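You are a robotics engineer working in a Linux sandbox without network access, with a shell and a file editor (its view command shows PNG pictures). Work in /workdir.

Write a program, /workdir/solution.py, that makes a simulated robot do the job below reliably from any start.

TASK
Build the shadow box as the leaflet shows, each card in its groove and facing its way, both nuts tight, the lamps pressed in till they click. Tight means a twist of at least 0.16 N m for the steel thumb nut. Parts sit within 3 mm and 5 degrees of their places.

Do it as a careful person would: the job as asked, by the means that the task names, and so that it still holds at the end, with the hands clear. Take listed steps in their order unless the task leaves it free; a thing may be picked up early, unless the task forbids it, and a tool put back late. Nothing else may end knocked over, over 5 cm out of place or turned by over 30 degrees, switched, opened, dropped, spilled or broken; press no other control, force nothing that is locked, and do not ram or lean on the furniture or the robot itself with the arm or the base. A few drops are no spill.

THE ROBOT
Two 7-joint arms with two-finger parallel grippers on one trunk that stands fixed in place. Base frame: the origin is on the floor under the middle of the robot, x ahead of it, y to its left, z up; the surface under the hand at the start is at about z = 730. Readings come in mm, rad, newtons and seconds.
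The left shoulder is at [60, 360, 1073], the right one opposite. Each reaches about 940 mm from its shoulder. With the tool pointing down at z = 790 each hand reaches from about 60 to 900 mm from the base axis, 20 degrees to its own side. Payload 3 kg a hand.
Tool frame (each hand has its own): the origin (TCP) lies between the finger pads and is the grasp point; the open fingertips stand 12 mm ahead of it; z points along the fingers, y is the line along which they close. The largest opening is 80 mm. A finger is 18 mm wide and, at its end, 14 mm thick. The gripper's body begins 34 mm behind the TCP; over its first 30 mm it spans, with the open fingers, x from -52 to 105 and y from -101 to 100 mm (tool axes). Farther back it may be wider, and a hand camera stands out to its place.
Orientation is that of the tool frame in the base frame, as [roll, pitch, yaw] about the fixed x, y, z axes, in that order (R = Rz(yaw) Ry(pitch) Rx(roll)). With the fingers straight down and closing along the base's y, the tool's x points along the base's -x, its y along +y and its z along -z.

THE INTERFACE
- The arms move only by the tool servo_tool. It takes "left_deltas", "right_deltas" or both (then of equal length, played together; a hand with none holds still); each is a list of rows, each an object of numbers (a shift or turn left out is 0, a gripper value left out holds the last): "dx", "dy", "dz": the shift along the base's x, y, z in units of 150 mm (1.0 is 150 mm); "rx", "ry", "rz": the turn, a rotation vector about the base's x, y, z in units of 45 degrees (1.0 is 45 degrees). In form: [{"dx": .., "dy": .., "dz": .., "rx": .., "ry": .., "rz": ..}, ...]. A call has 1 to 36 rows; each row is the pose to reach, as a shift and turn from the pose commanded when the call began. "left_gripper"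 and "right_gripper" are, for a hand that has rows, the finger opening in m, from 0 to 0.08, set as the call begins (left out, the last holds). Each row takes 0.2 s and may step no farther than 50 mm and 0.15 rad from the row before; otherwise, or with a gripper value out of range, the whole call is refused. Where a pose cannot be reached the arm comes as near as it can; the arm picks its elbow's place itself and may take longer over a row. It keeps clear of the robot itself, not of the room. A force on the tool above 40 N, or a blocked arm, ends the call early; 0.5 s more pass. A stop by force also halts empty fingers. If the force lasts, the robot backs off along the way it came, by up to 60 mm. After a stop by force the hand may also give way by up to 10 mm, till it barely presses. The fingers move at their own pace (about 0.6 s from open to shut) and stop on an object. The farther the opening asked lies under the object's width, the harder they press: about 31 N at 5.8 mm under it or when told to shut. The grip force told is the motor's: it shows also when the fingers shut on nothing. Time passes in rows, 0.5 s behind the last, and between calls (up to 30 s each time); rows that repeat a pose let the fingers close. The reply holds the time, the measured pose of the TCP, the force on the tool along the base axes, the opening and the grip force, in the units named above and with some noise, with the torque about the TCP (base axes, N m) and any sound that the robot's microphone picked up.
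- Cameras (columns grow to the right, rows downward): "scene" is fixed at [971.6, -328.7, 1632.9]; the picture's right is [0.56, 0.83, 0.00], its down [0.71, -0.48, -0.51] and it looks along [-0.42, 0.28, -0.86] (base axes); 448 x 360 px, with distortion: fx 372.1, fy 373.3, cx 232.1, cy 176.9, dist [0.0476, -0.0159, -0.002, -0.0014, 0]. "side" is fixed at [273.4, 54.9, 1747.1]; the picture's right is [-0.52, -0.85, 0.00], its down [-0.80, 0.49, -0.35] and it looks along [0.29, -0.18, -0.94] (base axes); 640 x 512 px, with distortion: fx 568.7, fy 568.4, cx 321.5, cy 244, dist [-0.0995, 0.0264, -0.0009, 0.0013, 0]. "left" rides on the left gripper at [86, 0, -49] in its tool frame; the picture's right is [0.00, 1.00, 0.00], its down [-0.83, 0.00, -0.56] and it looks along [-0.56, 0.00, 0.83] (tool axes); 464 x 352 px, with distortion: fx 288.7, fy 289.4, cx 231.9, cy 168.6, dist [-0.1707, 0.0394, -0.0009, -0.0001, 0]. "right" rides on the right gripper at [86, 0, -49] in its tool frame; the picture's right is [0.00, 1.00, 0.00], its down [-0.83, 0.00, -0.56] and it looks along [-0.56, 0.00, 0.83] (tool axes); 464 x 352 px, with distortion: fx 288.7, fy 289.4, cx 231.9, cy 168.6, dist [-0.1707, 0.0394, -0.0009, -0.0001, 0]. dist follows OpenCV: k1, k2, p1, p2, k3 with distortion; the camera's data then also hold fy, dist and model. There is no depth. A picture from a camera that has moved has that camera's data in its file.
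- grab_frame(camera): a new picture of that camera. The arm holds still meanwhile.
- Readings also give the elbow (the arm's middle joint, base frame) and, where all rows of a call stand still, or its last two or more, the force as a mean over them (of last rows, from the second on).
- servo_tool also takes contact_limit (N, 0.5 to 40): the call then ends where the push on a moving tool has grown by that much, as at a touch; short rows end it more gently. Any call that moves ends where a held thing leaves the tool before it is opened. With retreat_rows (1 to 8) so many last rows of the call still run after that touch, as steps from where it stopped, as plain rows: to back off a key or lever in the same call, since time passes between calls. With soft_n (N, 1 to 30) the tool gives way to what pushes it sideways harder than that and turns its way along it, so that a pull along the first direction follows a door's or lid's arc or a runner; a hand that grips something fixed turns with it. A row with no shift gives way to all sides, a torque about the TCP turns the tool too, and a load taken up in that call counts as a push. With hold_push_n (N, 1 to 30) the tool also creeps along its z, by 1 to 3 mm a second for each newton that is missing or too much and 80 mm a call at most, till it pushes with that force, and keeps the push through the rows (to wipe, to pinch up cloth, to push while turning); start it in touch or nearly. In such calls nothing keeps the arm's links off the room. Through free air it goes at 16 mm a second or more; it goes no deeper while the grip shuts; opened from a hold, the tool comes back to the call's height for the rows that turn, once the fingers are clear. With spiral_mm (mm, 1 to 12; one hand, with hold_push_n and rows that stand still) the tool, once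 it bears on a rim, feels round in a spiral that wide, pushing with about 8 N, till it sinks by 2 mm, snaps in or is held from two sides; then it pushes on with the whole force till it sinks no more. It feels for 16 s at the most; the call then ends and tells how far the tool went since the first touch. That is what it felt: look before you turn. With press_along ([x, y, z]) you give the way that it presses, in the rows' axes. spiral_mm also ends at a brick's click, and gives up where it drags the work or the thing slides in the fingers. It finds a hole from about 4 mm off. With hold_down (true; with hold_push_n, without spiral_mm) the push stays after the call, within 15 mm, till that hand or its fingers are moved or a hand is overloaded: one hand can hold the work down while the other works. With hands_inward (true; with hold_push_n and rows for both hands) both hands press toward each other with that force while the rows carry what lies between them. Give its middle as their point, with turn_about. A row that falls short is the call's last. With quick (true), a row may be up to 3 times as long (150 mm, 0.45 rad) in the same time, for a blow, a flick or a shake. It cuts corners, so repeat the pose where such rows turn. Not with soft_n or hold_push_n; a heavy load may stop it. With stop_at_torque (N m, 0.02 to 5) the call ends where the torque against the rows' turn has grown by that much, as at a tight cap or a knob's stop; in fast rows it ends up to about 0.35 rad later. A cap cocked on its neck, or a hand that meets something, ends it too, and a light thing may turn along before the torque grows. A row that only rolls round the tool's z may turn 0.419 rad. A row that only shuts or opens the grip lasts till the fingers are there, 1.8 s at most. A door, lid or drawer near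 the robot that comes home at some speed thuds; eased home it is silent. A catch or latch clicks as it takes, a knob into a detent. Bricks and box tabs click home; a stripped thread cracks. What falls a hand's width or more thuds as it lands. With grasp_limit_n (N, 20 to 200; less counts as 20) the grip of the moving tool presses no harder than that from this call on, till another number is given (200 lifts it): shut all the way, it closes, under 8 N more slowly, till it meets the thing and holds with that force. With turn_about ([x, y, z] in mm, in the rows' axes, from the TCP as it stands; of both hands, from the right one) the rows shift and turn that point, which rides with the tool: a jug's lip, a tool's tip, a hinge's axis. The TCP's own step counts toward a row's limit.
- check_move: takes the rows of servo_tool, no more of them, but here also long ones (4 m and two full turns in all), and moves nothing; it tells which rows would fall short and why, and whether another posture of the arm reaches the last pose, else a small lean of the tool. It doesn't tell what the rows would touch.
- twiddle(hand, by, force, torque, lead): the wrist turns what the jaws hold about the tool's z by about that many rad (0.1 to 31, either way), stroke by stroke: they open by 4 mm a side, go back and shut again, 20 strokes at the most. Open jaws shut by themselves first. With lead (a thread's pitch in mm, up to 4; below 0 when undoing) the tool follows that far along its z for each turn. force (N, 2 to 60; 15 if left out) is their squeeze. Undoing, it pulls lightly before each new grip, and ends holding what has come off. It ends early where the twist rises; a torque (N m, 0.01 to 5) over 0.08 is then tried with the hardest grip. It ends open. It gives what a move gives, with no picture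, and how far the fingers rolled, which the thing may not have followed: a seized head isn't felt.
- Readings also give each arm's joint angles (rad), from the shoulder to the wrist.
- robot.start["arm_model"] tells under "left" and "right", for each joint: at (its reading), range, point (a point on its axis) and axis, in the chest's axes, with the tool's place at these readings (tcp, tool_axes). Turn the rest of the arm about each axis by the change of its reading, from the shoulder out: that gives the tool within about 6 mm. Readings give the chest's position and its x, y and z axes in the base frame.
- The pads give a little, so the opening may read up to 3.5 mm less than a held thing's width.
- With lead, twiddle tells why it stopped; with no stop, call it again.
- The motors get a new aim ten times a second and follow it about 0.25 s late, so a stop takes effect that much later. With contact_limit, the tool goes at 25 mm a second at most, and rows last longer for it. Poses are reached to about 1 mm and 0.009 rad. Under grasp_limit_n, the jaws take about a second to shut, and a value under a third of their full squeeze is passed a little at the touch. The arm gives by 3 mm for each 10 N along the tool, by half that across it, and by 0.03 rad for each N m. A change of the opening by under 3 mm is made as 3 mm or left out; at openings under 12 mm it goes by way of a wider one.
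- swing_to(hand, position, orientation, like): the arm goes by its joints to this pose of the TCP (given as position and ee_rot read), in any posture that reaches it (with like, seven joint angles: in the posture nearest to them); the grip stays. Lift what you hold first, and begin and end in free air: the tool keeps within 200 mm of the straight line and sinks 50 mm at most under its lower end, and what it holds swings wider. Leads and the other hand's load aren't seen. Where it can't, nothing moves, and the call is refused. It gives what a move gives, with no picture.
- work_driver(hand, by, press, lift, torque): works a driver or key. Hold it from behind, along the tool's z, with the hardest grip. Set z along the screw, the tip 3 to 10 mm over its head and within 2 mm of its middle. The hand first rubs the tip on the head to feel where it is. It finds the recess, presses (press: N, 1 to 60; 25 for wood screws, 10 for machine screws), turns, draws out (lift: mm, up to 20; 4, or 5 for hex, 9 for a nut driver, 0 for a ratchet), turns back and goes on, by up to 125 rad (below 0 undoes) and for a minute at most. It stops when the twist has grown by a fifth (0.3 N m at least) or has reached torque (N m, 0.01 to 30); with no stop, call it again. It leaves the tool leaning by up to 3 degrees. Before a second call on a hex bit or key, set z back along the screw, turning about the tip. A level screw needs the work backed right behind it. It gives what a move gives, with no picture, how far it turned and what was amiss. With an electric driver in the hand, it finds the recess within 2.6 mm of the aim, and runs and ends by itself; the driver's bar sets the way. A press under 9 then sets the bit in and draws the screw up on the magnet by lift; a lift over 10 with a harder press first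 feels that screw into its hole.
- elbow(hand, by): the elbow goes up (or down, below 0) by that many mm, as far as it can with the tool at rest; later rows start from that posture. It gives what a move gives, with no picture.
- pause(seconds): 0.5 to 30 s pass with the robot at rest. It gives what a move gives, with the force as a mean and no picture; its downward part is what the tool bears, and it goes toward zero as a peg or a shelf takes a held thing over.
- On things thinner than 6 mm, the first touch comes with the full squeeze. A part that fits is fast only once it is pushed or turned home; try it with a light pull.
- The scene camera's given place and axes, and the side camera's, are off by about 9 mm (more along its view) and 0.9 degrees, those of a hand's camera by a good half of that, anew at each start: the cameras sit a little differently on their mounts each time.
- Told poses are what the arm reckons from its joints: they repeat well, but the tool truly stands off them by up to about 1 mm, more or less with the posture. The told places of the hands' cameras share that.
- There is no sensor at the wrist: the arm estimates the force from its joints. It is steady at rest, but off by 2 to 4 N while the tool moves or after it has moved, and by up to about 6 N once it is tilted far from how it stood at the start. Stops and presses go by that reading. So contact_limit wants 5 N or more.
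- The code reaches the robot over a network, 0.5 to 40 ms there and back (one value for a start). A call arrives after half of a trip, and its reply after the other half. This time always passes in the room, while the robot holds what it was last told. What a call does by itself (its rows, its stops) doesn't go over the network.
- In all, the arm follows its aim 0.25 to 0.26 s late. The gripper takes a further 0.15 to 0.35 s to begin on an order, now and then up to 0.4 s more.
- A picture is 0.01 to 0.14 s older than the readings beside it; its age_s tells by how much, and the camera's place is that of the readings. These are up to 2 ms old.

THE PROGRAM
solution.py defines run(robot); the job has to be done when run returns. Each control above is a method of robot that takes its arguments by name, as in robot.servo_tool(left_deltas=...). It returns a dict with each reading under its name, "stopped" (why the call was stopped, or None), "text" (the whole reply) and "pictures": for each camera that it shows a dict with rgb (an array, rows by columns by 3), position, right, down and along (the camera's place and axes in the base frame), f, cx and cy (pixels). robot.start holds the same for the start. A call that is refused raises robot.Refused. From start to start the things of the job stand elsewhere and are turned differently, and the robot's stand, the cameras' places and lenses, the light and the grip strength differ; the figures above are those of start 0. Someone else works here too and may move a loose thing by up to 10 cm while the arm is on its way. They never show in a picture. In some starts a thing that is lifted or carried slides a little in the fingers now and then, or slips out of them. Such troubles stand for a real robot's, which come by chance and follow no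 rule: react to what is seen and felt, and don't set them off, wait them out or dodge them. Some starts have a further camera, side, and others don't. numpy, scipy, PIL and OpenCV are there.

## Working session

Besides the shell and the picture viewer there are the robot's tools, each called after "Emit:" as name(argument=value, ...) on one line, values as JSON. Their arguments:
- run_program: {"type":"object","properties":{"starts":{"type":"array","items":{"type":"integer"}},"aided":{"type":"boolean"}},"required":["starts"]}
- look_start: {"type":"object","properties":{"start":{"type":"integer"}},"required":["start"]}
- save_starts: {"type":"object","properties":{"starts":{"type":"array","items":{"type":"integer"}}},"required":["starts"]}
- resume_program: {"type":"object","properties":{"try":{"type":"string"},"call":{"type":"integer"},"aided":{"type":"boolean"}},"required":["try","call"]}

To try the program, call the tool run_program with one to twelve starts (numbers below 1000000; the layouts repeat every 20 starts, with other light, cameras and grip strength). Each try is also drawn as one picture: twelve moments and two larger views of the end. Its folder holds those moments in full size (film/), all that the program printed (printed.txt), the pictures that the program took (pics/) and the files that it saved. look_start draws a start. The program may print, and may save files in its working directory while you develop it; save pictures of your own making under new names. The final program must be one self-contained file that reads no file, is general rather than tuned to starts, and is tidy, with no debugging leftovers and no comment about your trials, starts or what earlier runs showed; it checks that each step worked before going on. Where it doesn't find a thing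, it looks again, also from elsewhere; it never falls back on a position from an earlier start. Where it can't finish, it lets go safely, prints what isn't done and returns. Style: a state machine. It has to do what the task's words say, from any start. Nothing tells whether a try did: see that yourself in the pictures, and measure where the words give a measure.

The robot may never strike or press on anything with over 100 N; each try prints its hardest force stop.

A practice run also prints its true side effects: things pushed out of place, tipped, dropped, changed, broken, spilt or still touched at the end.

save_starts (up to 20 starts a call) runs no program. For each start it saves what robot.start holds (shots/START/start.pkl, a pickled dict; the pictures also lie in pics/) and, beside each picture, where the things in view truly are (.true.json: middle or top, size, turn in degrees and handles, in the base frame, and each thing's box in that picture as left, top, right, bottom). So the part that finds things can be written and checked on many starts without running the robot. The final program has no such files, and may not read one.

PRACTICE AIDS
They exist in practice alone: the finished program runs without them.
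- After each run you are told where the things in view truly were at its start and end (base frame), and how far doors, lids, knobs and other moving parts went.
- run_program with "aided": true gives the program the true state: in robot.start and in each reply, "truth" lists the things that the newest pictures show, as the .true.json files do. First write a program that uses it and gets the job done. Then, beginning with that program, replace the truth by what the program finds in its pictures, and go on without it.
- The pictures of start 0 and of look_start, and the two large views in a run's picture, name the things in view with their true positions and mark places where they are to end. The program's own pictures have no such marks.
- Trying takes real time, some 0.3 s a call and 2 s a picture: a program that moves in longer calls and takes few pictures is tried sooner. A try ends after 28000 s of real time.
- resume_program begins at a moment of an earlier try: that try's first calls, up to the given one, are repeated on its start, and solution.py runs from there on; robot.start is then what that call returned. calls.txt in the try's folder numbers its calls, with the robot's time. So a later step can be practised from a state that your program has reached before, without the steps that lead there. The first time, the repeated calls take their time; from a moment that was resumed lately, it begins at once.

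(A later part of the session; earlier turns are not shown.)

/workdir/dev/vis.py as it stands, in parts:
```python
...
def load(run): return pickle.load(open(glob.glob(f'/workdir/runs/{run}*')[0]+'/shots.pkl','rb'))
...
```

View /workdir/runs/008_start28/film.png

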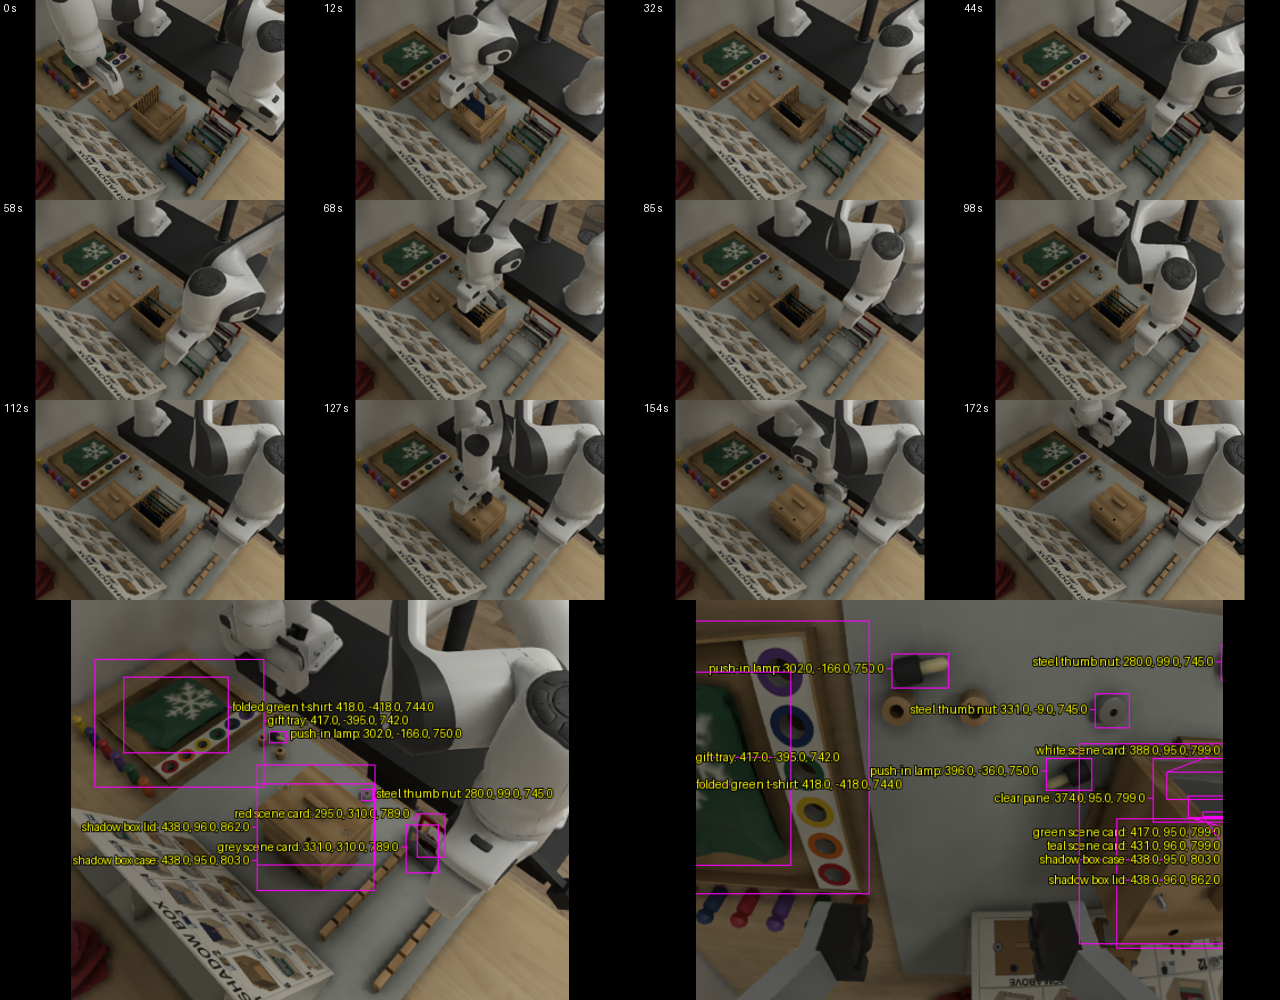

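```bash
cd /workdir; ls; ls runs dev tmp
```

```text
dev
pics
runs
shots
solution.py
start0
tmp
dev:
base0.py
ex1.py
ex2.py
ex3.py
ex4.py
ex5.py
show.py
vis.py

runs:
002_start9
003_start3
004_start7
005_start4
006_start4
007_start4
008_start20
008_start22
008_start28
008_start31
008_start35
008_start37

tmp:
a.png
ba.py
corr004.pkl
gs.py
h.py
lay.py
layouts.txt
mont.py
mont0.png
mont1.png
```

```bash
cd /workdir; cat dev/base0.py; cat dev/vis.py; cat dev/show.py
```

```text
import numpy as np, cv2, pickle, time
from scipy.spatial.transform import Rotation as Rot
DOWN=np.diag([-1.,1.,-1.])
CAM=np.array([86.,0,-49.])
def rv(v): return Rot.from_rotvec(np.asarray(v,float)).as_matrix()
def Rx(d): return rv([np.radians(d),0,0])
def Ry(d): return rv([0,np.radians(d),0])
def Rz(d): return rv([0,0,np.radians(d)])
def V(*a): return np.array(a,float)
class Bot:
    def __init__(s,robot):
        s.r=robot; s.last=robot.start; s.n=0
        s.cmd={h:s.pose(h) for h in('left','right')}
        s.shots=[]; s.errs=[]
    def pose(s,h):
        return np.array(s.last[h+'_position'],float),Rot.from_euler('xyz',s.last[h+'_ee_rot']).as_matrix()
    def rows(s,h,way,step=45,turn=0.14):
        p,R=s.cmd[h]; out=[]
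        for q,Q in way:
            q=p if q is None else np.array(q,float); Q=R if Q is None else Q
            w=Rot.from_matrix(Q@R.T).as_rotvec()
            n=max(1,int(np.ceil(max(np.linalg.norm(q-p)/step,np.linalg.norm(w)/turn))))
            out+=[(p+(q-p)*k/n,rv(w*k/n)@R) for k in range(1,n+1)]
            p,R=q,Q
        return out
    def enc(s,h,poses):
        p,R=s.cmd[h]; o=[]
        for q,Q in poses:
            d=(q-p)/150; w=Rot.from_matrix(Q@R.T).as_rotvec()/(np.pi/4)
            o.append(dict(dx=d[0],dy=d[1],dz=d[2],rx=w[0],ry=w[1],rz=w[2]))
        return [{k:float(v) for k,v in r.items()} for r in o]
    def go(s,h,*way,step=45,turn=0.14,grip=None,hold=0,verbose=False,**kw):
        rows=s.rows(h,way,step,turn); rows+= [rows[-1]]*hold
        while rows:
            n=18 if len(rows)>36 else 36
            part,rows=rows[:n],rows[n:]
            a={h+'_deltas':s.enc(h,part)}
            if grip is not None: a[h+'_gripper']=grip/1000
            s.last=r=s.r.servo_tool(**a,**kw)
            if verbose: print(r['text'])
            if r['stopped'] or 'out of reach' in r['text']:
                print('STOP',(r['stopped'] or '')[:110],[l[55:] for l in r['text'].split('\n') if 'reach' in l]); s.cmd[h]=s.pose(h); return r
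            s.cmd[h]=part[-1]
        p,R=s.pose(h)
        e=np.linalg.norm(p-s.cmd[h][0]); a=np.linalg.norm(Rot.from_matrix(R@s.cmd[h][1].T).as_rotvec())
        if e>3 or a>0.02: print('off',h,p-s.cmd[h][0],a)
        s.errs.append(np.r_[p-s.cmd[h][0],Rot.from_matrix(R@s.cmd[h][1].T).as_rotvec()*1000])
        return r
    def grab(s,c,name=''):
        r=s.r.grab_frame(camera=c)
        pic=r['pictures'][c]
        s.shots.append(dict(name=name,cam=c,pic=pic,truth=r.get('truth'),read={k:v for k,v in s.last.items() if k not in('pictures','truth')}))
        return pic
    def save(s,f='shots.pkl'): pickle.dump(s.shots,open(f,'wb'))
    def cam_pose(s,target,dist,R):
        along=R@V(-0.5622,0,0.827)
        return target-along*dist-R@CAM,R
    def st(s,h,tag=''):
        r=s.last
        print(tag,'t',r['clock'],h,r[h+'_position'],'cmd',np.round(s.cmd[h][0],1),'F',r[h+'_contact_force'],'T',r[h+'_torque'],'w',r[h+'_width'],'g',r[h+'_grip_force'],'|',r['stopped'])
def truth(robot,name):
    t=robot.start['truth']
    t=t['things'] if isinstance(t,dict) else t
    return [x for x in t if name in x['name']]
import numpy as np,cv2,pickle,glob
from scipy.spatial.transform import Rotation as Rot
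def load(run): return pickle.load(open(glob.glob(f'/workdir/runs/{run}*')[0]+'/shots.pkl','rb'))
def axes(p):
    M=np.array([p['right'],p['down'],p['along']],float).T
    u,_,vt=np.linalg.svd(M); return u@vt
def camRt(p,corr=None):
    R=axes(p); t=np.array(p['position'],float)
    if corr is not None:
        t=t+R@corr[:3]; R=R@Rot.from_rotvec(corr[3:6]).as_matrix()
    return R,t
def proj(p,X,corr=None):
    R,t=camRt(p,corr); c=(np.asarray(X,float)-t)@R
    x=c[...,0]/c[...,2]; y=c[...,1]/c[...,2]; k1,k2,p1,p2,k3=p['dist']; r=x*x+y*y; g=1+k1*r+k2*r*r
    return np.stack([p['f']*(x*g+2*p1*x*y+p2*(r+2*x*x))+p['cx'],p['fy']*(y*g+p1*(r+2*y*y)+2*p2*x*y)+p['cy']],-1)
def norm(p,uv):
    K=np.array([[p['f'],0,p['cx']],[0,p['fy'],p['cy']],[0,0,1]])
    return cv2.undistortPointsIter(np.asarray(uv,float).reshape(-1,1,2),K,np.array(p['dist'],float),None,None,(3,30,1e-9)).reshape(-1,2)
def rays(p,uv,corr=None):
    R,t=camRt(p,corr); n=norm(p,uv); d=np.c_[n,np.ones(len(n))]@R.T
    return t,d/np.linalg.norm(d,axis=1)[:,None]
def ortho(p,O,U,Vv,ur,vr,s,corr=None,grid=10,gain=True):
    u=np.arange(ur[0],ur[1],1/s*np.sign(ur[1]-ur[0])); v=np.arange(vr[0],vr[1],1/s*np.sign(vr[1]-vr[0]))
    X=np.array(O,float)+u[None,:,None]*np.array(U,float)+v[:,None,None]*np.array(Vv,float)
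    q=proj(p,X,corr).astype(np.float32)
    rgb=p['rgb']
    if gain: rgb=np.clip(rgb*(235/np.percentile(rgb,99)),0,255).astype(np.uint8)
    im=cv2.remap(rgb,q[...,0],q[...,1],cv2.INTER_CUBIC)
    if grid:
        ov=im.copy()
        for a in range(int(np.ceil(min(ur)/grid))*grid,int(max(ur)),grid):
            i=int(round(abs(a-ur[0])*s)); cv2.line(ov,(i,0),(i,im.shape[0]),(255,0,0) if a==0 else (0,255,255),1)
            if a%(2*grid)==0: cv2.putText(im,str(a),(i-8,10),0,0.35,(255,0,255),1); cv2.putText(ov,str(a),(i-8,10),0,0.35,(255,0,255),1)
        for a in range(int(np.ceil(min(vr)/grid))*grid,int(max(vr)),grid):
            i=int(round(abs(a-vr[0])*s)); cv2.line(ov,(0,i),(im.shape[1],i),(255,0,0) if a==0 else (0,255,255),1)
            if a%(2*grid)==0: cv2.putText(im,str(a),(0,i+3),0,0.35,(255,0,255),1); cv2.putText(ov,str(a),(0,i+3),0,0.35,(255,0,255),1)
        im=cv2.addWeighted(im,0.72,ov,0.28,0)
    return im
def toolpose(s,h): r=s['read']; return np.array(r[h+'_position']),Rot.from_euler('xyz',r[h+'_ee_rot']).as_matrix()
import sys,pickle,cv2,numpy as np,re
# show.py run regex scale cols [rot]
def sheet(ims,cols,out):
    h=max(i.shape[0] for i in ims); w=max(i.shape[1] for i in ims)
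    ims=[cv2.copyMakeBorder(i,0,h-i.shape[0],0,w-i.shape[1],0) for i in ims]
    while len(ims)%cols: ims.append(np.zeros_like(ims[0]))
    cv2.imwrite(out,np.vstack([np.hstack(ims[i:i+cols]) for i in range(0,len(ims),cols)])[:,:,::-1])
def bright(im):
    return np.clip(im.astype(float)*(235/np.percentile(im,99)),0,255).astype(np.uint8)
if __name__=='__main__':
    import glob
    run=glob.glob(f'runs/{sys.argv[1]}*')[0]
    S=pickle.load(open(run+'/shots.pkl','rb'))
    sc=float(sys.argv[3]); ims=[]
    for k,s in enumerate(S):
        if re.fullmatch(sys.argv[2],s['name']):
            im=bright(s['pic']['rgb'])
            if len(sys.argv)>5: im=im[::-1,::-1]
            im=cv2.resize(im,None,fx=sc,fy=sc,interpolation=cv2.INTER_CUBIC)
            cv2.putText(im,f"{k}:{s['name']}",(4,14),0,0.5,(255,255,0),1); ims.append(im)
    sheet(ims,int(sys.argv[4]),'tmp/a.png'); print(len(ims))
```

```bash
cd /workdir; cat dev/ex5.py; cat tmp/lay.py; python3 tmp/lay.py
```

```text
class Spy:
    def __init__(s,r):
        s.r=r; s.start=r.start; s.Refused=r.Refused; s.prev={}; s.last=r.start; s.n=0; s.note(r.start)
    def note(s,o):
        if 'clock' in o: s.last=o
        L=s.last; seen={}
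        for t in o.get('truth',[]):
            n=t['name']; seen.setdefault(n,[]).append(t)
        for n,ts in seen.items():
            for t in ts:
                c=np.array(t['centre']); held=None
                for h in('left','right'):
                    if L[h+'_grip_force']>5 and L[h+'_width']>0.6 and np.linalg.norm(c-L[h+'_position'])<(60 if 'card' in n or 'pane' in n else 25) and abs((Rot.from_euler('xyz',L[h+'_ee_rot']).as_matrix().T@(c-L[h+'_position']))[1])<7: held=h
                if held:
                    rel=Rot.from_euler('xyz',L[held+'_ee_rot']).as_matrix().T@(c-L[held+'_position'])
                    o0=s.prev.get(('held',n))
                    if o0 is not None and np.linalg.norm(o0-rel)>1.6: print('SLIDE',s.n,L['clock'],n,np.round(o0,1),np.round(rel,1),t['tilt'],t['yaw'],L[held+'_position'])
                    if o0 is None or np.linalg.norm(o0-rel)>1.6: s.prev[('held',n)]=rel
                    s.prev[n]=None
                elif len(ts)==1 or True:
                    s.prev.pop(('held',n),None) if len(ts)==1 else None
                    old=s.prev.get(n)
                    if old is None: s.prev[n]=[np.array(x['centre']) for x in ts]
                    elif min(np.linalg.norm(x-c) for x in old)>6:
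                        if len(old)>=len(ts) and not(('nut' in n or 'lamp' in n) and len(old)<2): print('MOVED',s.n,L['clock'],n,old,c,t['tilt'],t['yaw'],'L',L['left_position'],'R',L['right_position'])
                        s.prev[n]=old+[c]
    def __getattr__(s,k):
        f=getattr(s.r,k)
        def g(**a):
            o=f(**a); s.n+=1; s.note(o)
            if o.get('heard'): print('HEARD',s.n,o['clock'],o['heard'])
            return o
        return g
def run(robot):
    robot=Spy(robot); b=Bot(robot)
    C=np.array(truth(robot,'case')[0]['centre']); C[2]=0
    b.go('right',(V(400,-400,1100),DOWN)); b.grab('side')
    R=Rz(-90)@DOWN
    for k,j in enumerate((7,4,1,3,6,0,2,5)):
        c=C+V(-143+36*j,215,0); g=C+V(35-14*k,0,0)
        b.go('left',(c+V(0,0,960),R),grip=24)
        b.go('left',(c+V(0,0,836),R),step=30); b.go('left',(None,None),grip=0,hold=3)
        r=b.go('left',(c+V(0,0,975),R),step=30)
        if not r['stopped']: r=b.go('left',(g+V(0,0,975),R),(g+V(0,0,956),R))
        if not r['stopped']: r=b.go('left',(g+V(0,0,865),R),step=15)
        if r['stopped']: b.st('left'); b.grab('left','slip'); b.grab('side','slip'); b.save(); return
        b.go('left',(None,None),grip=14,hold=2); b.go('left',(g+V(0,0,960),R))
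    b.go('left',(V(450,400,1050),R)); b.grab('side'); h='right'
    t=[t for t in b.last['truth']+robot.start['truth'] if 'lid' in t['name']][0]
    a=t['yaw']+90; a=a-360 if a>110 else a; s=-90 if a>45 else 90
    R=Rz(a+s)@DOWN; L=np.array(t['centre'])+Rz(a)@V(-5,0,0); L[2]=0
    b.go(h,(L+V(0,0,950),Rz((a+s)/2)@DOWN),(L+V(0,0,850),R),grip=50); b.grab(h)
    b.go(h,(L+V(0,0,759),R),step=25,contact_limit=8); b.go(h,(None,None),grip=0,hold=3); b.go(h,(L+V(0,0,920),R))
    R=Rz(s)@DOWN; b.go(h,(C+V(-5,0,920),R),(C+V(-5,0,894),R)); b.go(h,(C+V(-5,0,864),R),step=3,contact_limit=7); b.go(h,(None,None),grip=45,hold=2); b.go(h,(C+V(0,0,980),R))
    for t in truth(robot,'nut')+truth(robot,'lamp'):
        N=np.array(t['centre']); N[2]=0; d=N-C
        if d[0]<-150 or d[1]<-190:
            b.go(h,(N+V(0,0,980),DOWN),(N+V(0,0,830),DOWN),grip=50); b.grab(h)
            b.go(h,(N+V(0,0,753),DOWN),step=25,contact_limit=8); b.go(h,(None,None),grip=0,hold=3); b.go(h,(N+V(0,0,920),DOWN)); b.go(h,(N+V(100,0,920),DOWN),(N+V(0,0,920),DOWN))
            b.go(h,(N+V(0,0,754),DOWN),step=25,contact_limit=8); b.go(h,(None,None),grip=50,hold=3); b.go(h,(N+V(0,0,980),DOWN))
    print('end')
import json,glob,numpy as np,pickle
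for i in range(20):
    th={}
    for f in glob.glob(f'shots/{i}/pics/*.true.json'):
        for t in json.load(open(f))['things']:
            th[(t['name'],tuple(t['centre']))]=t
    L=list(th.values())
    c=[t for t in L if 'case' in t['name']][0]; C=np.array(c['centre'])
    s=f"{i:2d} case{c['centre'][:2]} y{c['yaw']} "
    cards=sorted([t for t in L if 'card' in t['name'] or 'pane' in t['name']],key=lambda t:t['centre'][0])
    s+=' '.join(t['name'][:3]+('' if t['yaw']==-90 else '*') for t in cards)+f" c0{(np.array(cards[0]['centre'])-C)[:2]}"
    for t in L:
        if 'lid' in t['name']: s+=f" lid{(np.array(t['centre'])-C)[:2]} {t['yaw']}"
    for n in('nut','lamp'):
        for t in L:
            if n in t['name']: s+=f" {n}{(np.array(t['centre'])-C)[:2]}"+(f"{t['yaw']}" if n=='lamp' else '')
    p=pickle.load(open(f'shots/{i}/start.pkl','rb'))
    print(s.replace('.0','').replace('.',''), len(p['pictures']))
 0 case[638, -55] y-90 red gre whi tea gol cle gre blu c0[-143  215] lid[  30 -250] 5 nut[-130 -273] nut[-139  -10] lamp[109 -60]135 lamp[-166 -215]-122 4
 1 case[488, -55] y-90 red gre whi tea gol cle gre blu c0[-143  215] lid[  60 -215] -90 nut[-164 -230] nut[-109   -4] lamp[-119 -103]-9 lamp[-121 -247]-24 4
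 2 case[438, -5] y-90 red gre whi tea gol cle gre blu c0[-143  215] lid[  60 -215] -90 nut[-164 -205] nut[-170   68] lamp[-155 -285]-139 lamp[ -83 -261]134 4
 3 case[538, -55] y-90 red gre whi tea gol cle gre blu c0[-143  215] lid[  60 -215] -90 nut[-169 -158] nut[-159  -44] lamp[ -53 -244]-15 lamp[ -68 -281]100 4
 4 case[538, -5] y-90 red gre whi tea gol cle gre blu c0[-143  215] lid[  60 -215] -90 nut[-124  -40] nut[ -49 -186] lamp[-101    9]88 lamp[-169 -256]129 4
 5 case[538, 45] y-90 red gre whi tea gol cle gre blu c0[-143  215] lid[  60 -215] -90 nut[-131 -101] nut[-170 -204] lamp[145 -43]31 lamp[ -68 -140]-18 4
 6 case[488, -5] y-90 red gre whi tea gol cle gre blu c0[-143  215] lid[  60 -215] -90 nut[-142 -215] nut[ 117 -101] lamp[-108   57]-137 lamp[ -60 -222]134 4
 7 case[538, -5] y-90 red gre whi tea gol cle gre blu c0[-143  215] lid[  60 -215] -90 nut[-118   30] nut[-151 -252] lamp[-113 -188]-106 lamp[-154 -201]-113 4
 8 case[438, 95] y-90 red gre whi tea gol cle gre blu c0[-143  215] lid[  60 -215] -90 nut[-107 -104] nut[-158    4] lamp[ -44 -132]-59 lamp[-138 -261]102 4
 9 case[538, 45] y-90 red gre whi tea gol cle gre blu c0[-143  215] lid[  42 -239] -4 nut[-113 -120] nut[  63 -121] lamp[-169   94]-78 lamp[-158 -139]-119 4
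10 case[488, -55] y-90 red gre whi tea gol cle gre blu c0[-143  215] lid[  57 -232] 97 nut[-110  -84] nut[ -55 -115] lamp[ -72 -186]110 lamp[-135   21]-154 4
11 case[488, -105] y-90 red gre whi tea gol cle gre blu c0[-143  215] lid[  60 -215] -90 nut[131 -53] nut[-117   83] lamp[-161 -195]-87 lamp[ -64 -188]175 4
12 case[538, -5] y-90 red gre whi tea gol cle gre blu c0[-143  215] lid[  60 -215] -90 nut[ -46 -221] nut[-110 -138] lamp[-164  -86]138 lamp[-169  -30]-170 4
13 case[538, -5] y-90 red gre whi tea gol cle gre blu c0[-143  215] lid[  60 -215] -90 nut[-166 -203] nut[133  95] lamp[ -75 -226]-105 lamp[105 -58]70 4
14 case[488, -55] y-90 red gre whi tea gol cle gre blu c0[-143  215] lid[  57 -243] 91 nut[ -59 -135] nut[-169  -35] lamp[-102  -56]61 lamp[ -45 -294]97 4
15 case[588, 95] y-90 red gre whi tea gol cle gre blu c0[-143  215] lid[  60 -215] -90 nut[-165 -128] nut[107 -31] lamp[ -45 -267]168 lamp[-165    4]-112 4
16 case[488, -55] y-90 red gre whi tea gol cle gre blu c0[-143  215] lid[  60 -215] -90 nut[-131   36] nut[135 -58] lamp[ -90 -264]147 lamp[-158  -30]52 4
17 case[488, -5] y-90 red gre whi tea gol cle gre blu c0[-143  215] lid[  -1 -237] -171 nut[-117  -81] nut[140 -42] lamp[-167 -218]161 lamp[-172  -65]130 4
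18 case[488, -55] y-90 red gre whi tea gol cle gre blu c0[-143  215] lid[  60 -215] -90 nut[-98 -82] nut[103 -60] lamp[-166  -16]2 lamp[-140 -137]-90 4
19 case[588, -5] y-90 red gre whi tea gol cle gre blu c0[-143  215] lid[  60 -215] -90 nut[-171   28] nut[-142 -285] lamp[-141 -165]-118 lamp[-124  -51]65 4
```

View /workdir/start0/pics/000_side.png

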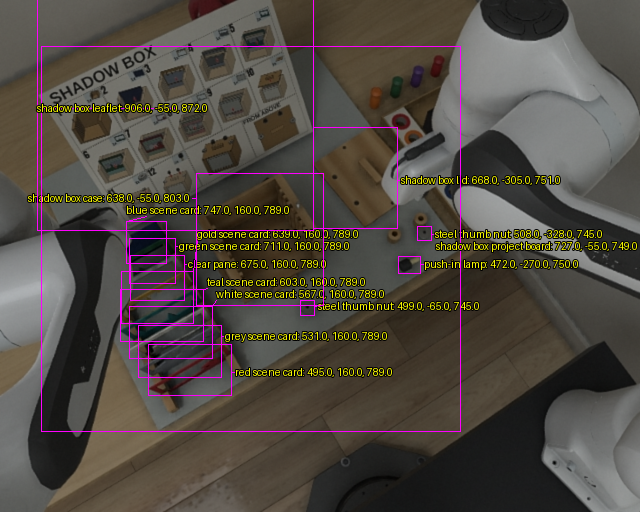

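```bash
cd /workdir; python3 - <<'E'
import pickle,numpy as np
for i in range(20):
    p=pickle.load(open(f'shots/{i}/start.pkl','rb'))
    print(i,p['left_position'],p['left_ee_rot'],p['right_position'],p['right_ee_rot'],p['chest position'],list(p['pictures']))
print(p['arm_model'])
print({k:(v if k!='rgb' else v.shape) for k,v in p['pictures']['left'].items()})
print(p.keys())
E
cat tmp/gs.py; cat tmp/ba.py
```

```text
0 [628.9, 219.0, 1036.5] [3.141, 0.0, 3.141] [472.0, -264.5, 1114.6] [3.141, 0.0, 3.142] [-0.1, 0.0, 1072.9] ['scene', 'right', 'left', 'side']
1 [656.0, 180.6, 1051.6] [3.141, 0.0, 3.141] [519.3, -277.3, 1069.8] [-3.142, 0.0, -3.141] [0.1, 0.1, 1073.0] ['scene', 'right', 'left', 'side']
2 [614.3, 274.2, 1017.8] [3.14, 0.002, 3.139] [514.3, -149.5, 1061.4] [3.142, 0.0, 3.14] [-0.1, -0.0, 1073.2] ['scene', 'right', 'left', 'side']
3 [604.9, 218.1, 1063.6] [-3.136, 0.005, -3.137] [532.9, -209.1, 1063.9] [-3.142, 0.0, -3.14] [0.0, 0.1, 1072.9] ['scene', 'right', 'left', 'side']
4 [457.3, 297.0, 1045.8] [3.141, 0.0, -3.14] [585.7, -239.9, 1047.5] [-3.141, 0.0, 3.142] [-0.0, 0.1, 1073.0] ['scene', 'right', 'left', 'side']
5 [541.7, 347.5, 1026.6] [-3.14, 0.0, -3.142] [585.8, -133.4, 1027.9] [3.14, 0.0, -3.141] [-0.1, 0.1, 1072.8] ['scene', 'right', 'left', 'side']
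6 [499.6, 238.3, 1119.1] [-3.141, 0.0, 3.14] [501.6, -173.9, 1048.0] [-3.142, 0.0, 3.141] [-0.1, -0.2, 1073.1] ['scene', 'right', 'left', 'side']
7 [528.2, 375.5, 1101.5] [-3.14, 0.0, -3.138] [598.8, -102.4, 1054.8] [3.142, 0.0, 3.141] [0.1, 0.1, 1073.0] ['scene', 'right', 'left', 'side']
8 [490.3, 416.9, 1094.8] [-3.141, 0.0, 3.142] [667.7, -42.1, 1032.9] [-3.141, 0.0, 3.141] [0.0, 0.1, 1073.1] ['scene', 'right', 'left', 'side']
9 [529.8, 336.6, 1033.1] [3.14, -0.002, -3.138] [524.8, -110.7, 1056.8] [3.142, 0.0, 3.141] [0.1, 0.2, 1072.9] ['scene', 'right', 'left', 'side']
10 [476.1, 299.1, 1033.7] [3.141, 0.0, -3.142] [498.6, -177.4, 1065.2] [3.141, 0.002, -3.14] [0.0, -0.3, 1073.1] ['scene', 'right', 'left', 'side']
11 [549.0, 137.8, 1120.0] [3.141, -0.002, -3.14] [571.6, -232.3, 1093.7] [3.14, 0.0, -3.14] [0.0, 0.0, 1073.1] ['scene', 'right', 'left', 'side']
12 [572.5, 345.4, 1030.2] [3.14, -0.002, 3.14] [618.9, -133.2, 1117.7] [3.14, 0.0, 3.141] [-0.0, -0.0, 1073.0] ['scene', 'right', 'left', 'side']
13 [482.2, 251.3, 1110.9] [3.141, 0.0, 3.141] [578.3, -163.6, 1107.0] [-3.141, 0.0, -3.142] [0.1, -0.0, 1072.9] ['scene', 'right', 'left', 'side']
14 [547.0, 240.4, 1037.6] [3.142, 0.0, 3.141] [643.6, -229.1, 1015.0] [-3.141, 0.0, -3.142] [0.0, -0.1, 1072.9] ['scene', 'right', 'left', 'side']
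15 [465.5, 345.2, 1020.3] [-3.142, 0.0, -3.14] [690.8, -47.9, 1033.6] [-3.142, 0.0, -3.141] [-0.0, -0.1, 1073.2] ['scene', 'right', 'left', 'side']
16 [495.4, 323.4, 1117.8] [-3.141, 0.0, -3.142] [625.5, -170.3, 1016.5] [3.142, 0.0, 3.141] [0.1, -0.0, 1073.1] ['scene', 'right', 'left', 'side']
17 [517.3, 266.2, 1029.8] [3.142, 0.0, 3.142] [658.3, -204.1, 1066.4] [3.142, 0.0, -3.141] [0.1, -0.1, 1072.9] ['scene', 'right', 'left', 'side']
18 [543.0, 292.0, 1048.2] [-3.141, 0.0, -3.142] [651.7, -197.0, 1031.1] [-3.141, 0.0, -3.14] [0.1, 0.0, 1073.0] ['scene', 'right', 'left', 'side']
19 [485.1, 299.2, 1082.3] [-3.142, 0.0, -3.14] [479.6, -71.6, 1041.1] [3.142, 0.0, -3.14] [-0.0, 0.1, 1073.0] ['scene', 'right', 'left', 'side']
{'left': {'at': [0.0569, -0.36722, 0.07924, 2.4274, 0.03229, 1.08053, 0.11624], 'range': [[-2.86234, 2.86234], [-1.72788, 1.72788], [-2.86234, 2.86234], [0.10472, 3.03687], [-2.86234, 2.86234], [-0.57596, 3.12414], [-3.64774, 2.07694]], 'point': [[60.0, 360.0, 0.0], [60.0, 360.0, 0.0], [-53.3, 366.5, 294.9], [23.0, 355.6, 324.5], [397.8, 309.3, 216.4], [397.8, 309.3, 216.4], [485.2, 299.2, 109.4]], 'axis': [[0.0, 0.0, -1.0], [0.0569, 0.9984, 0.0], [0.3584, -0.0204, -0.9333], [0.1305, 0.991, 0.0284], [-0.8763, 0.1019, 0.4708], [0.1154, 0.9933, -0.0001], [0.0, 0.0001, 1.0]], 'slides': [False, False, False, False, False, False, False], 'tcp': [485.2, 299.1, 9.4], 'tool_axes': [[-1.0, -0.0005, 0.0], [-0.0005, 1.0, -0.0001], [0.0, -0.0001, -1.0]]}, 'right': {'at': [0.51487, -0.08116, 0.0857, 2.24554, 0.00838, 0.97704, 0.59498], 'range': [[-2.86234, 2.86234], [-1.72788, 1.72788], [-2.86234, 2.86234], [0.10472, 3.03687], [-2.86234, 2.86234], [-0.57596, 3.12414], [-3.64774, 2.07694]], 'point': [[60.0, -360.0, 0.0], [60.0, -360.0, 0.0], [37.7, -372.6, 315.0], [105.5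, -326.1, 321.6], [406.8, -121.1, 175.1], [406.8, -121.1, 175.1], [479.7, -71.7, 68.1]], 'axis': [[0.0, 0.0, 1.0], [-0.4925, 0.8703, 0.0], [-0.0705, -0.0399, 0.9967], [-0.5649, 0.8251, -0.0069], [0.6861, 0.465, -0.5595], [-0.561, 0.8278, 0.0], [0.0, 0.0, -1.0]], 'slides': [False, False, False, False, False, False, False], 'tcp': [479.7, -71.7, -31.9], 'tool_axes': [[-1.0, -0.0006, 0.0], [-0.0006, 1.0, 0.0], [0.0, 0.0, -1.0]]}}
{'position': array([ 400.1,  299.4, 1131.3]), 'right': array([-2.7e-03,  1.0e+00,  6.0e-04]), 'down': array([0.828 , 0.0019, 0.5606]), 'along': array([ 0.5606,  0.002 , -0.828 ]), 'f': 288.7, 'cx': 231.9, 'cy': 168.6, 'fy': 289.4, 'dist': array([-1.707e-01,  3.940e-02, -9.000e-04, -1.000e-04,  0.000e+00]), 'model': 'radial', 'age_s': 0.023, 'rgb': (352, 464, 3)}
dict_keys(['stopped', 'text', 'clock', 'left_position', 'left_ee_rot', 'left_contact_force', 'left_torque', 'left_width', 'left_grip_force', 'left_joint angles', 'left_elbow', 'right_position', 'right_ee_rot', 'right_contact_force', 'right_torque', 'right_width', 'right_grip_force', 'right_joint angles', 'right_elbow', 'chest position', 'chest axes', 'pictures', 'arm_model'])
import sys; sys.path.insert(0,'/workdir/dev')
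from base0 import *
def box(x,y,z,d=6):
    g=np.stack(np.meshgrid(*[np.linspace(a,b,int((b-a)/d)+2) for a,b in(x,y,z)],indexing='ij'),-1).reshape(-1,3)
    lo=np.array([x[0],y[0],z[0]]); hi=np.array([x[1],y[1],z[1]])
    return g[((g==lo)|(g==hi)).sum(1)>=2]
def hand(w):
    P=[box((-9,9),sorted((s*w/2,s*(w/2+14))),(-8,12)) for s in(1,-1)]+[box((-10,10),sorted((s*(w/2+12),s*(w/2+26))),(-34,-22)) for s in(1,-1)]
    P+=[box((-18,18),(-101,101),(-100,-34)),box((-52,-28),(-16,16),(-80,-44))]
    c=np.array([(94,-49),(106,-67),(83,-82),(71,-65),(94,-49)]); 
    for a,b in zip(c,c[1:]):
        for t in np.linspace(0,1,4):
            for y in(-13,0,13): q=a+(b-a)*t; P.append([[q[0],y,q[1]]])
    for t in np.linspace(0,1,8): P.append([[28+52*t,0,-91+22*t]])
    for z in np.linspace(-107,-290,10):
        a=np.linspace(0,6.28,16); P.append(np.c_[44*np.cos(a),44*np.sin(a),a*0+z])
    return np.vstack(P)
def clear(P):
    q=np.abs(P-[0,0,55])-[73,84,55]; case=np.linalg.norm(np.maximum(q,0),axis=-1)+np.minimum(q.max(-1),0)
    leaf=(172+0.51*P[...,2]-P[...,0])*0.891; leaf=np.maximum(leaf,np.maximum(np.abs(P[...,1])-210,P[...,2]-265))
    return np.minimum(np.minimum(case,leaf),P[...,2]+2).min(-1)
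H=hand(36)
for it in[(109,-60),(145,-43),(117,-101),(131,-53),(133,95),(105,-58),(107,-31),(135,-58),(140,-42),(103,-60),(63,-121),(-44,-132),(-55,-115),(-98,-82),(-101,9),(120,-130),(120,-160),(145,-160)]:
    best=[]
    for yaw in range(0,360,10):
        for p in range(-35,55,5):
            for r in(-15,0,15):
                R=Rz(yaw)@DOWN@Ry(p)@Rx(r); Q=H@R.T
                z=3-Q[:60*4,2].min()
                off=R@V(0,0,4); best.append((round(float(clear(Q+V(it[0]-off[0],it[1]-off[1],max(z,15)))),1),yaw,p,r))
    best.sort(key=lambda b:-b[0]); print(it,best[:2],[b for b in best if b[3]==0][:1],[b for b in best if b[3]==0==b[2]][:1])
import sys; sys.path.insert(0,'/workdir/dev')
from vis import *
from scipy.optimize import least_squares
def calib(S,verbose=True):
    sift=cv2.SIFT_create(contrastThreshold=0.015)
    F=[]
    for s in S:
        g=cv2.cvtColor(s['pic']['rgb'],cv2.COLOR_RGB2GRAY); g=np.clip(g*(235/np.percentile(g,99)),0,255).astype(np.uint8)
        m=np.full(g.shape,255,np.uint8); m[235:,:150]=0; m[235:,310:]=0
        k,d=sift.detectAndCompute(g,m)
        F.append((norm(s['pic'],np.array([x.pt for x in k])-0.25),d))
    bf=cv2.BFMatcher(); A=[]
    for i in range(len(S)):
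        for j in range(i):
            if np.linalg.norm(S[i]['pic']['position']-S[j]['pic']['position'])<30: continue
            for m,n in bf.knnMatch(F[i][1],F[j][1],k=2):
                if m.distance<0.7*n.distance: A.append((i,j,*F[i][0][m.queryIdx],*F[j][0][m.trainIdx]))
    A=np.array(A); I=A[:,0].astype(int); J=A[:,1].astype(int)
    a=np.c_[A[:,2:4],np.ones(len(A))]; b=np.c_[A[:,4:6],np.ones(len(A))]
    def res(x,sel):
        Rt=[camRt(s['pic'],x*[1,1,1,1e-3,1e-3,1e-3]) for s in S]; R=np.array([r for r,_ in Rt]); t=np.array([t for _,t in Rt])
        da=np.einsum('nij,nj->ni',R[I[sel]],a[sel]); db=np.einsum('nij,nj->ni',R[J[sel]],b[sel]); bl=t[I[sel]]-t[J[sel]]
        na=np.cross(bl,db); nb=np.cross(bl,da)
        return 289*(da*na).sum(1)/np.sqrt((na**2).sum(1)+(nb**2).sum(1))
    x=np.zeros(6); al=np.ones(len(A),bool)
    for th,fs in((15,3),(4,1),(2,0.5)):
        sel=abs(res(x,al))<th
        r=least_squares(res,x,args=(sel,),loss='cauchy',f_scale=fs); x=r.x
    if verbose: print(len(A),sel.sum(),np.round(x,2),'mad',np.median(abs(r.fun)))
    return x*[1,1,1,1e-3,1e-3,1e-3]
if __name__=='__main__':
    S=load(sys.argv[1]); out={}
    for h in('left','right'):
        T=[s for s in S if s['cam']==h and not s['name'].startswith('hand')]
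        out[h]=calib(T); calib(T[::2]); calib(T[1::2])
    pickle.dump(out,open(f'/workdir/tmp/corr{sys.argv[1]}.pkl','wb'))
```

```bash
cd /workdir; python3 - <<'E'
import sys; sys.path.insert(0,'dev')
from vis import *
S=load('004'); print([(s['name'],s['cam'][0]) for s in S])
E
python3 dev/show.py 004 'sm.*|small.*' 0.8 3 r
```

```text
[('hand0', 'r'), ('hand-45', 'r'), ('hand-90', 'r'), ('hand45', 'r'), ('hand90', 'r'), ('hand135', 'r'), ('handshut', 'r'), ('hand20', 'r'), ('case_right_0_0', 'r'), ('case_right_0_25', 'r'), ('case_right_45_0', 'r'), ('case_right_45_25', 'r'), ('case_right_90_0', 'r'), ('case_right_90_25', 'r'), ('case_right_-45_0', 'r'), ('case_right_-45_25', 'r'), ('case_right_-90_0', 'r'), ('case_right_-90_25', 'r'), ('casenear_right_-1', 'r'), ('casenear_right_1', 'r'), ('casefront_right', 'r'), ('casehigh_right', 'r'), ('wide_right', 'r'), ('lid_0_25', 'r'), ('lid_0_0', 'r'), ('lid_70_10', 'r'), ('lid_-60_10', 'r'), ('small_0_25', 'r'), ('small_0_0', 'r'), ('small_60_10', 'r'), ('small_-70_0', 'r'), ('case_left_0_0', 'l'), ('case_left_0_25', 'l'), ('case_left_45_0', 'l'), ('case_left_45_25', 'l'), ('case_left_90_0', 'l'), ('case_left_90_25', 'l'), ('case_left_-45_0', 'l'), ('case_left_-45_25', 'l'), ('case_left_-90_0', 'l'), ('case_left_-90_25', 'l'), ('casenear_left_-1', 'l'), ('casenear_left_1', 'l'), ('casefront_left', 'l'), ('casehigh_left', 'l'), ('wide_left', 'l'), ('rack_0_25', 'l'), ('rack_-90_25', 'l'), ('rack_90_25', 'l'), ('rack_-90_0', 'l')]
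4
```

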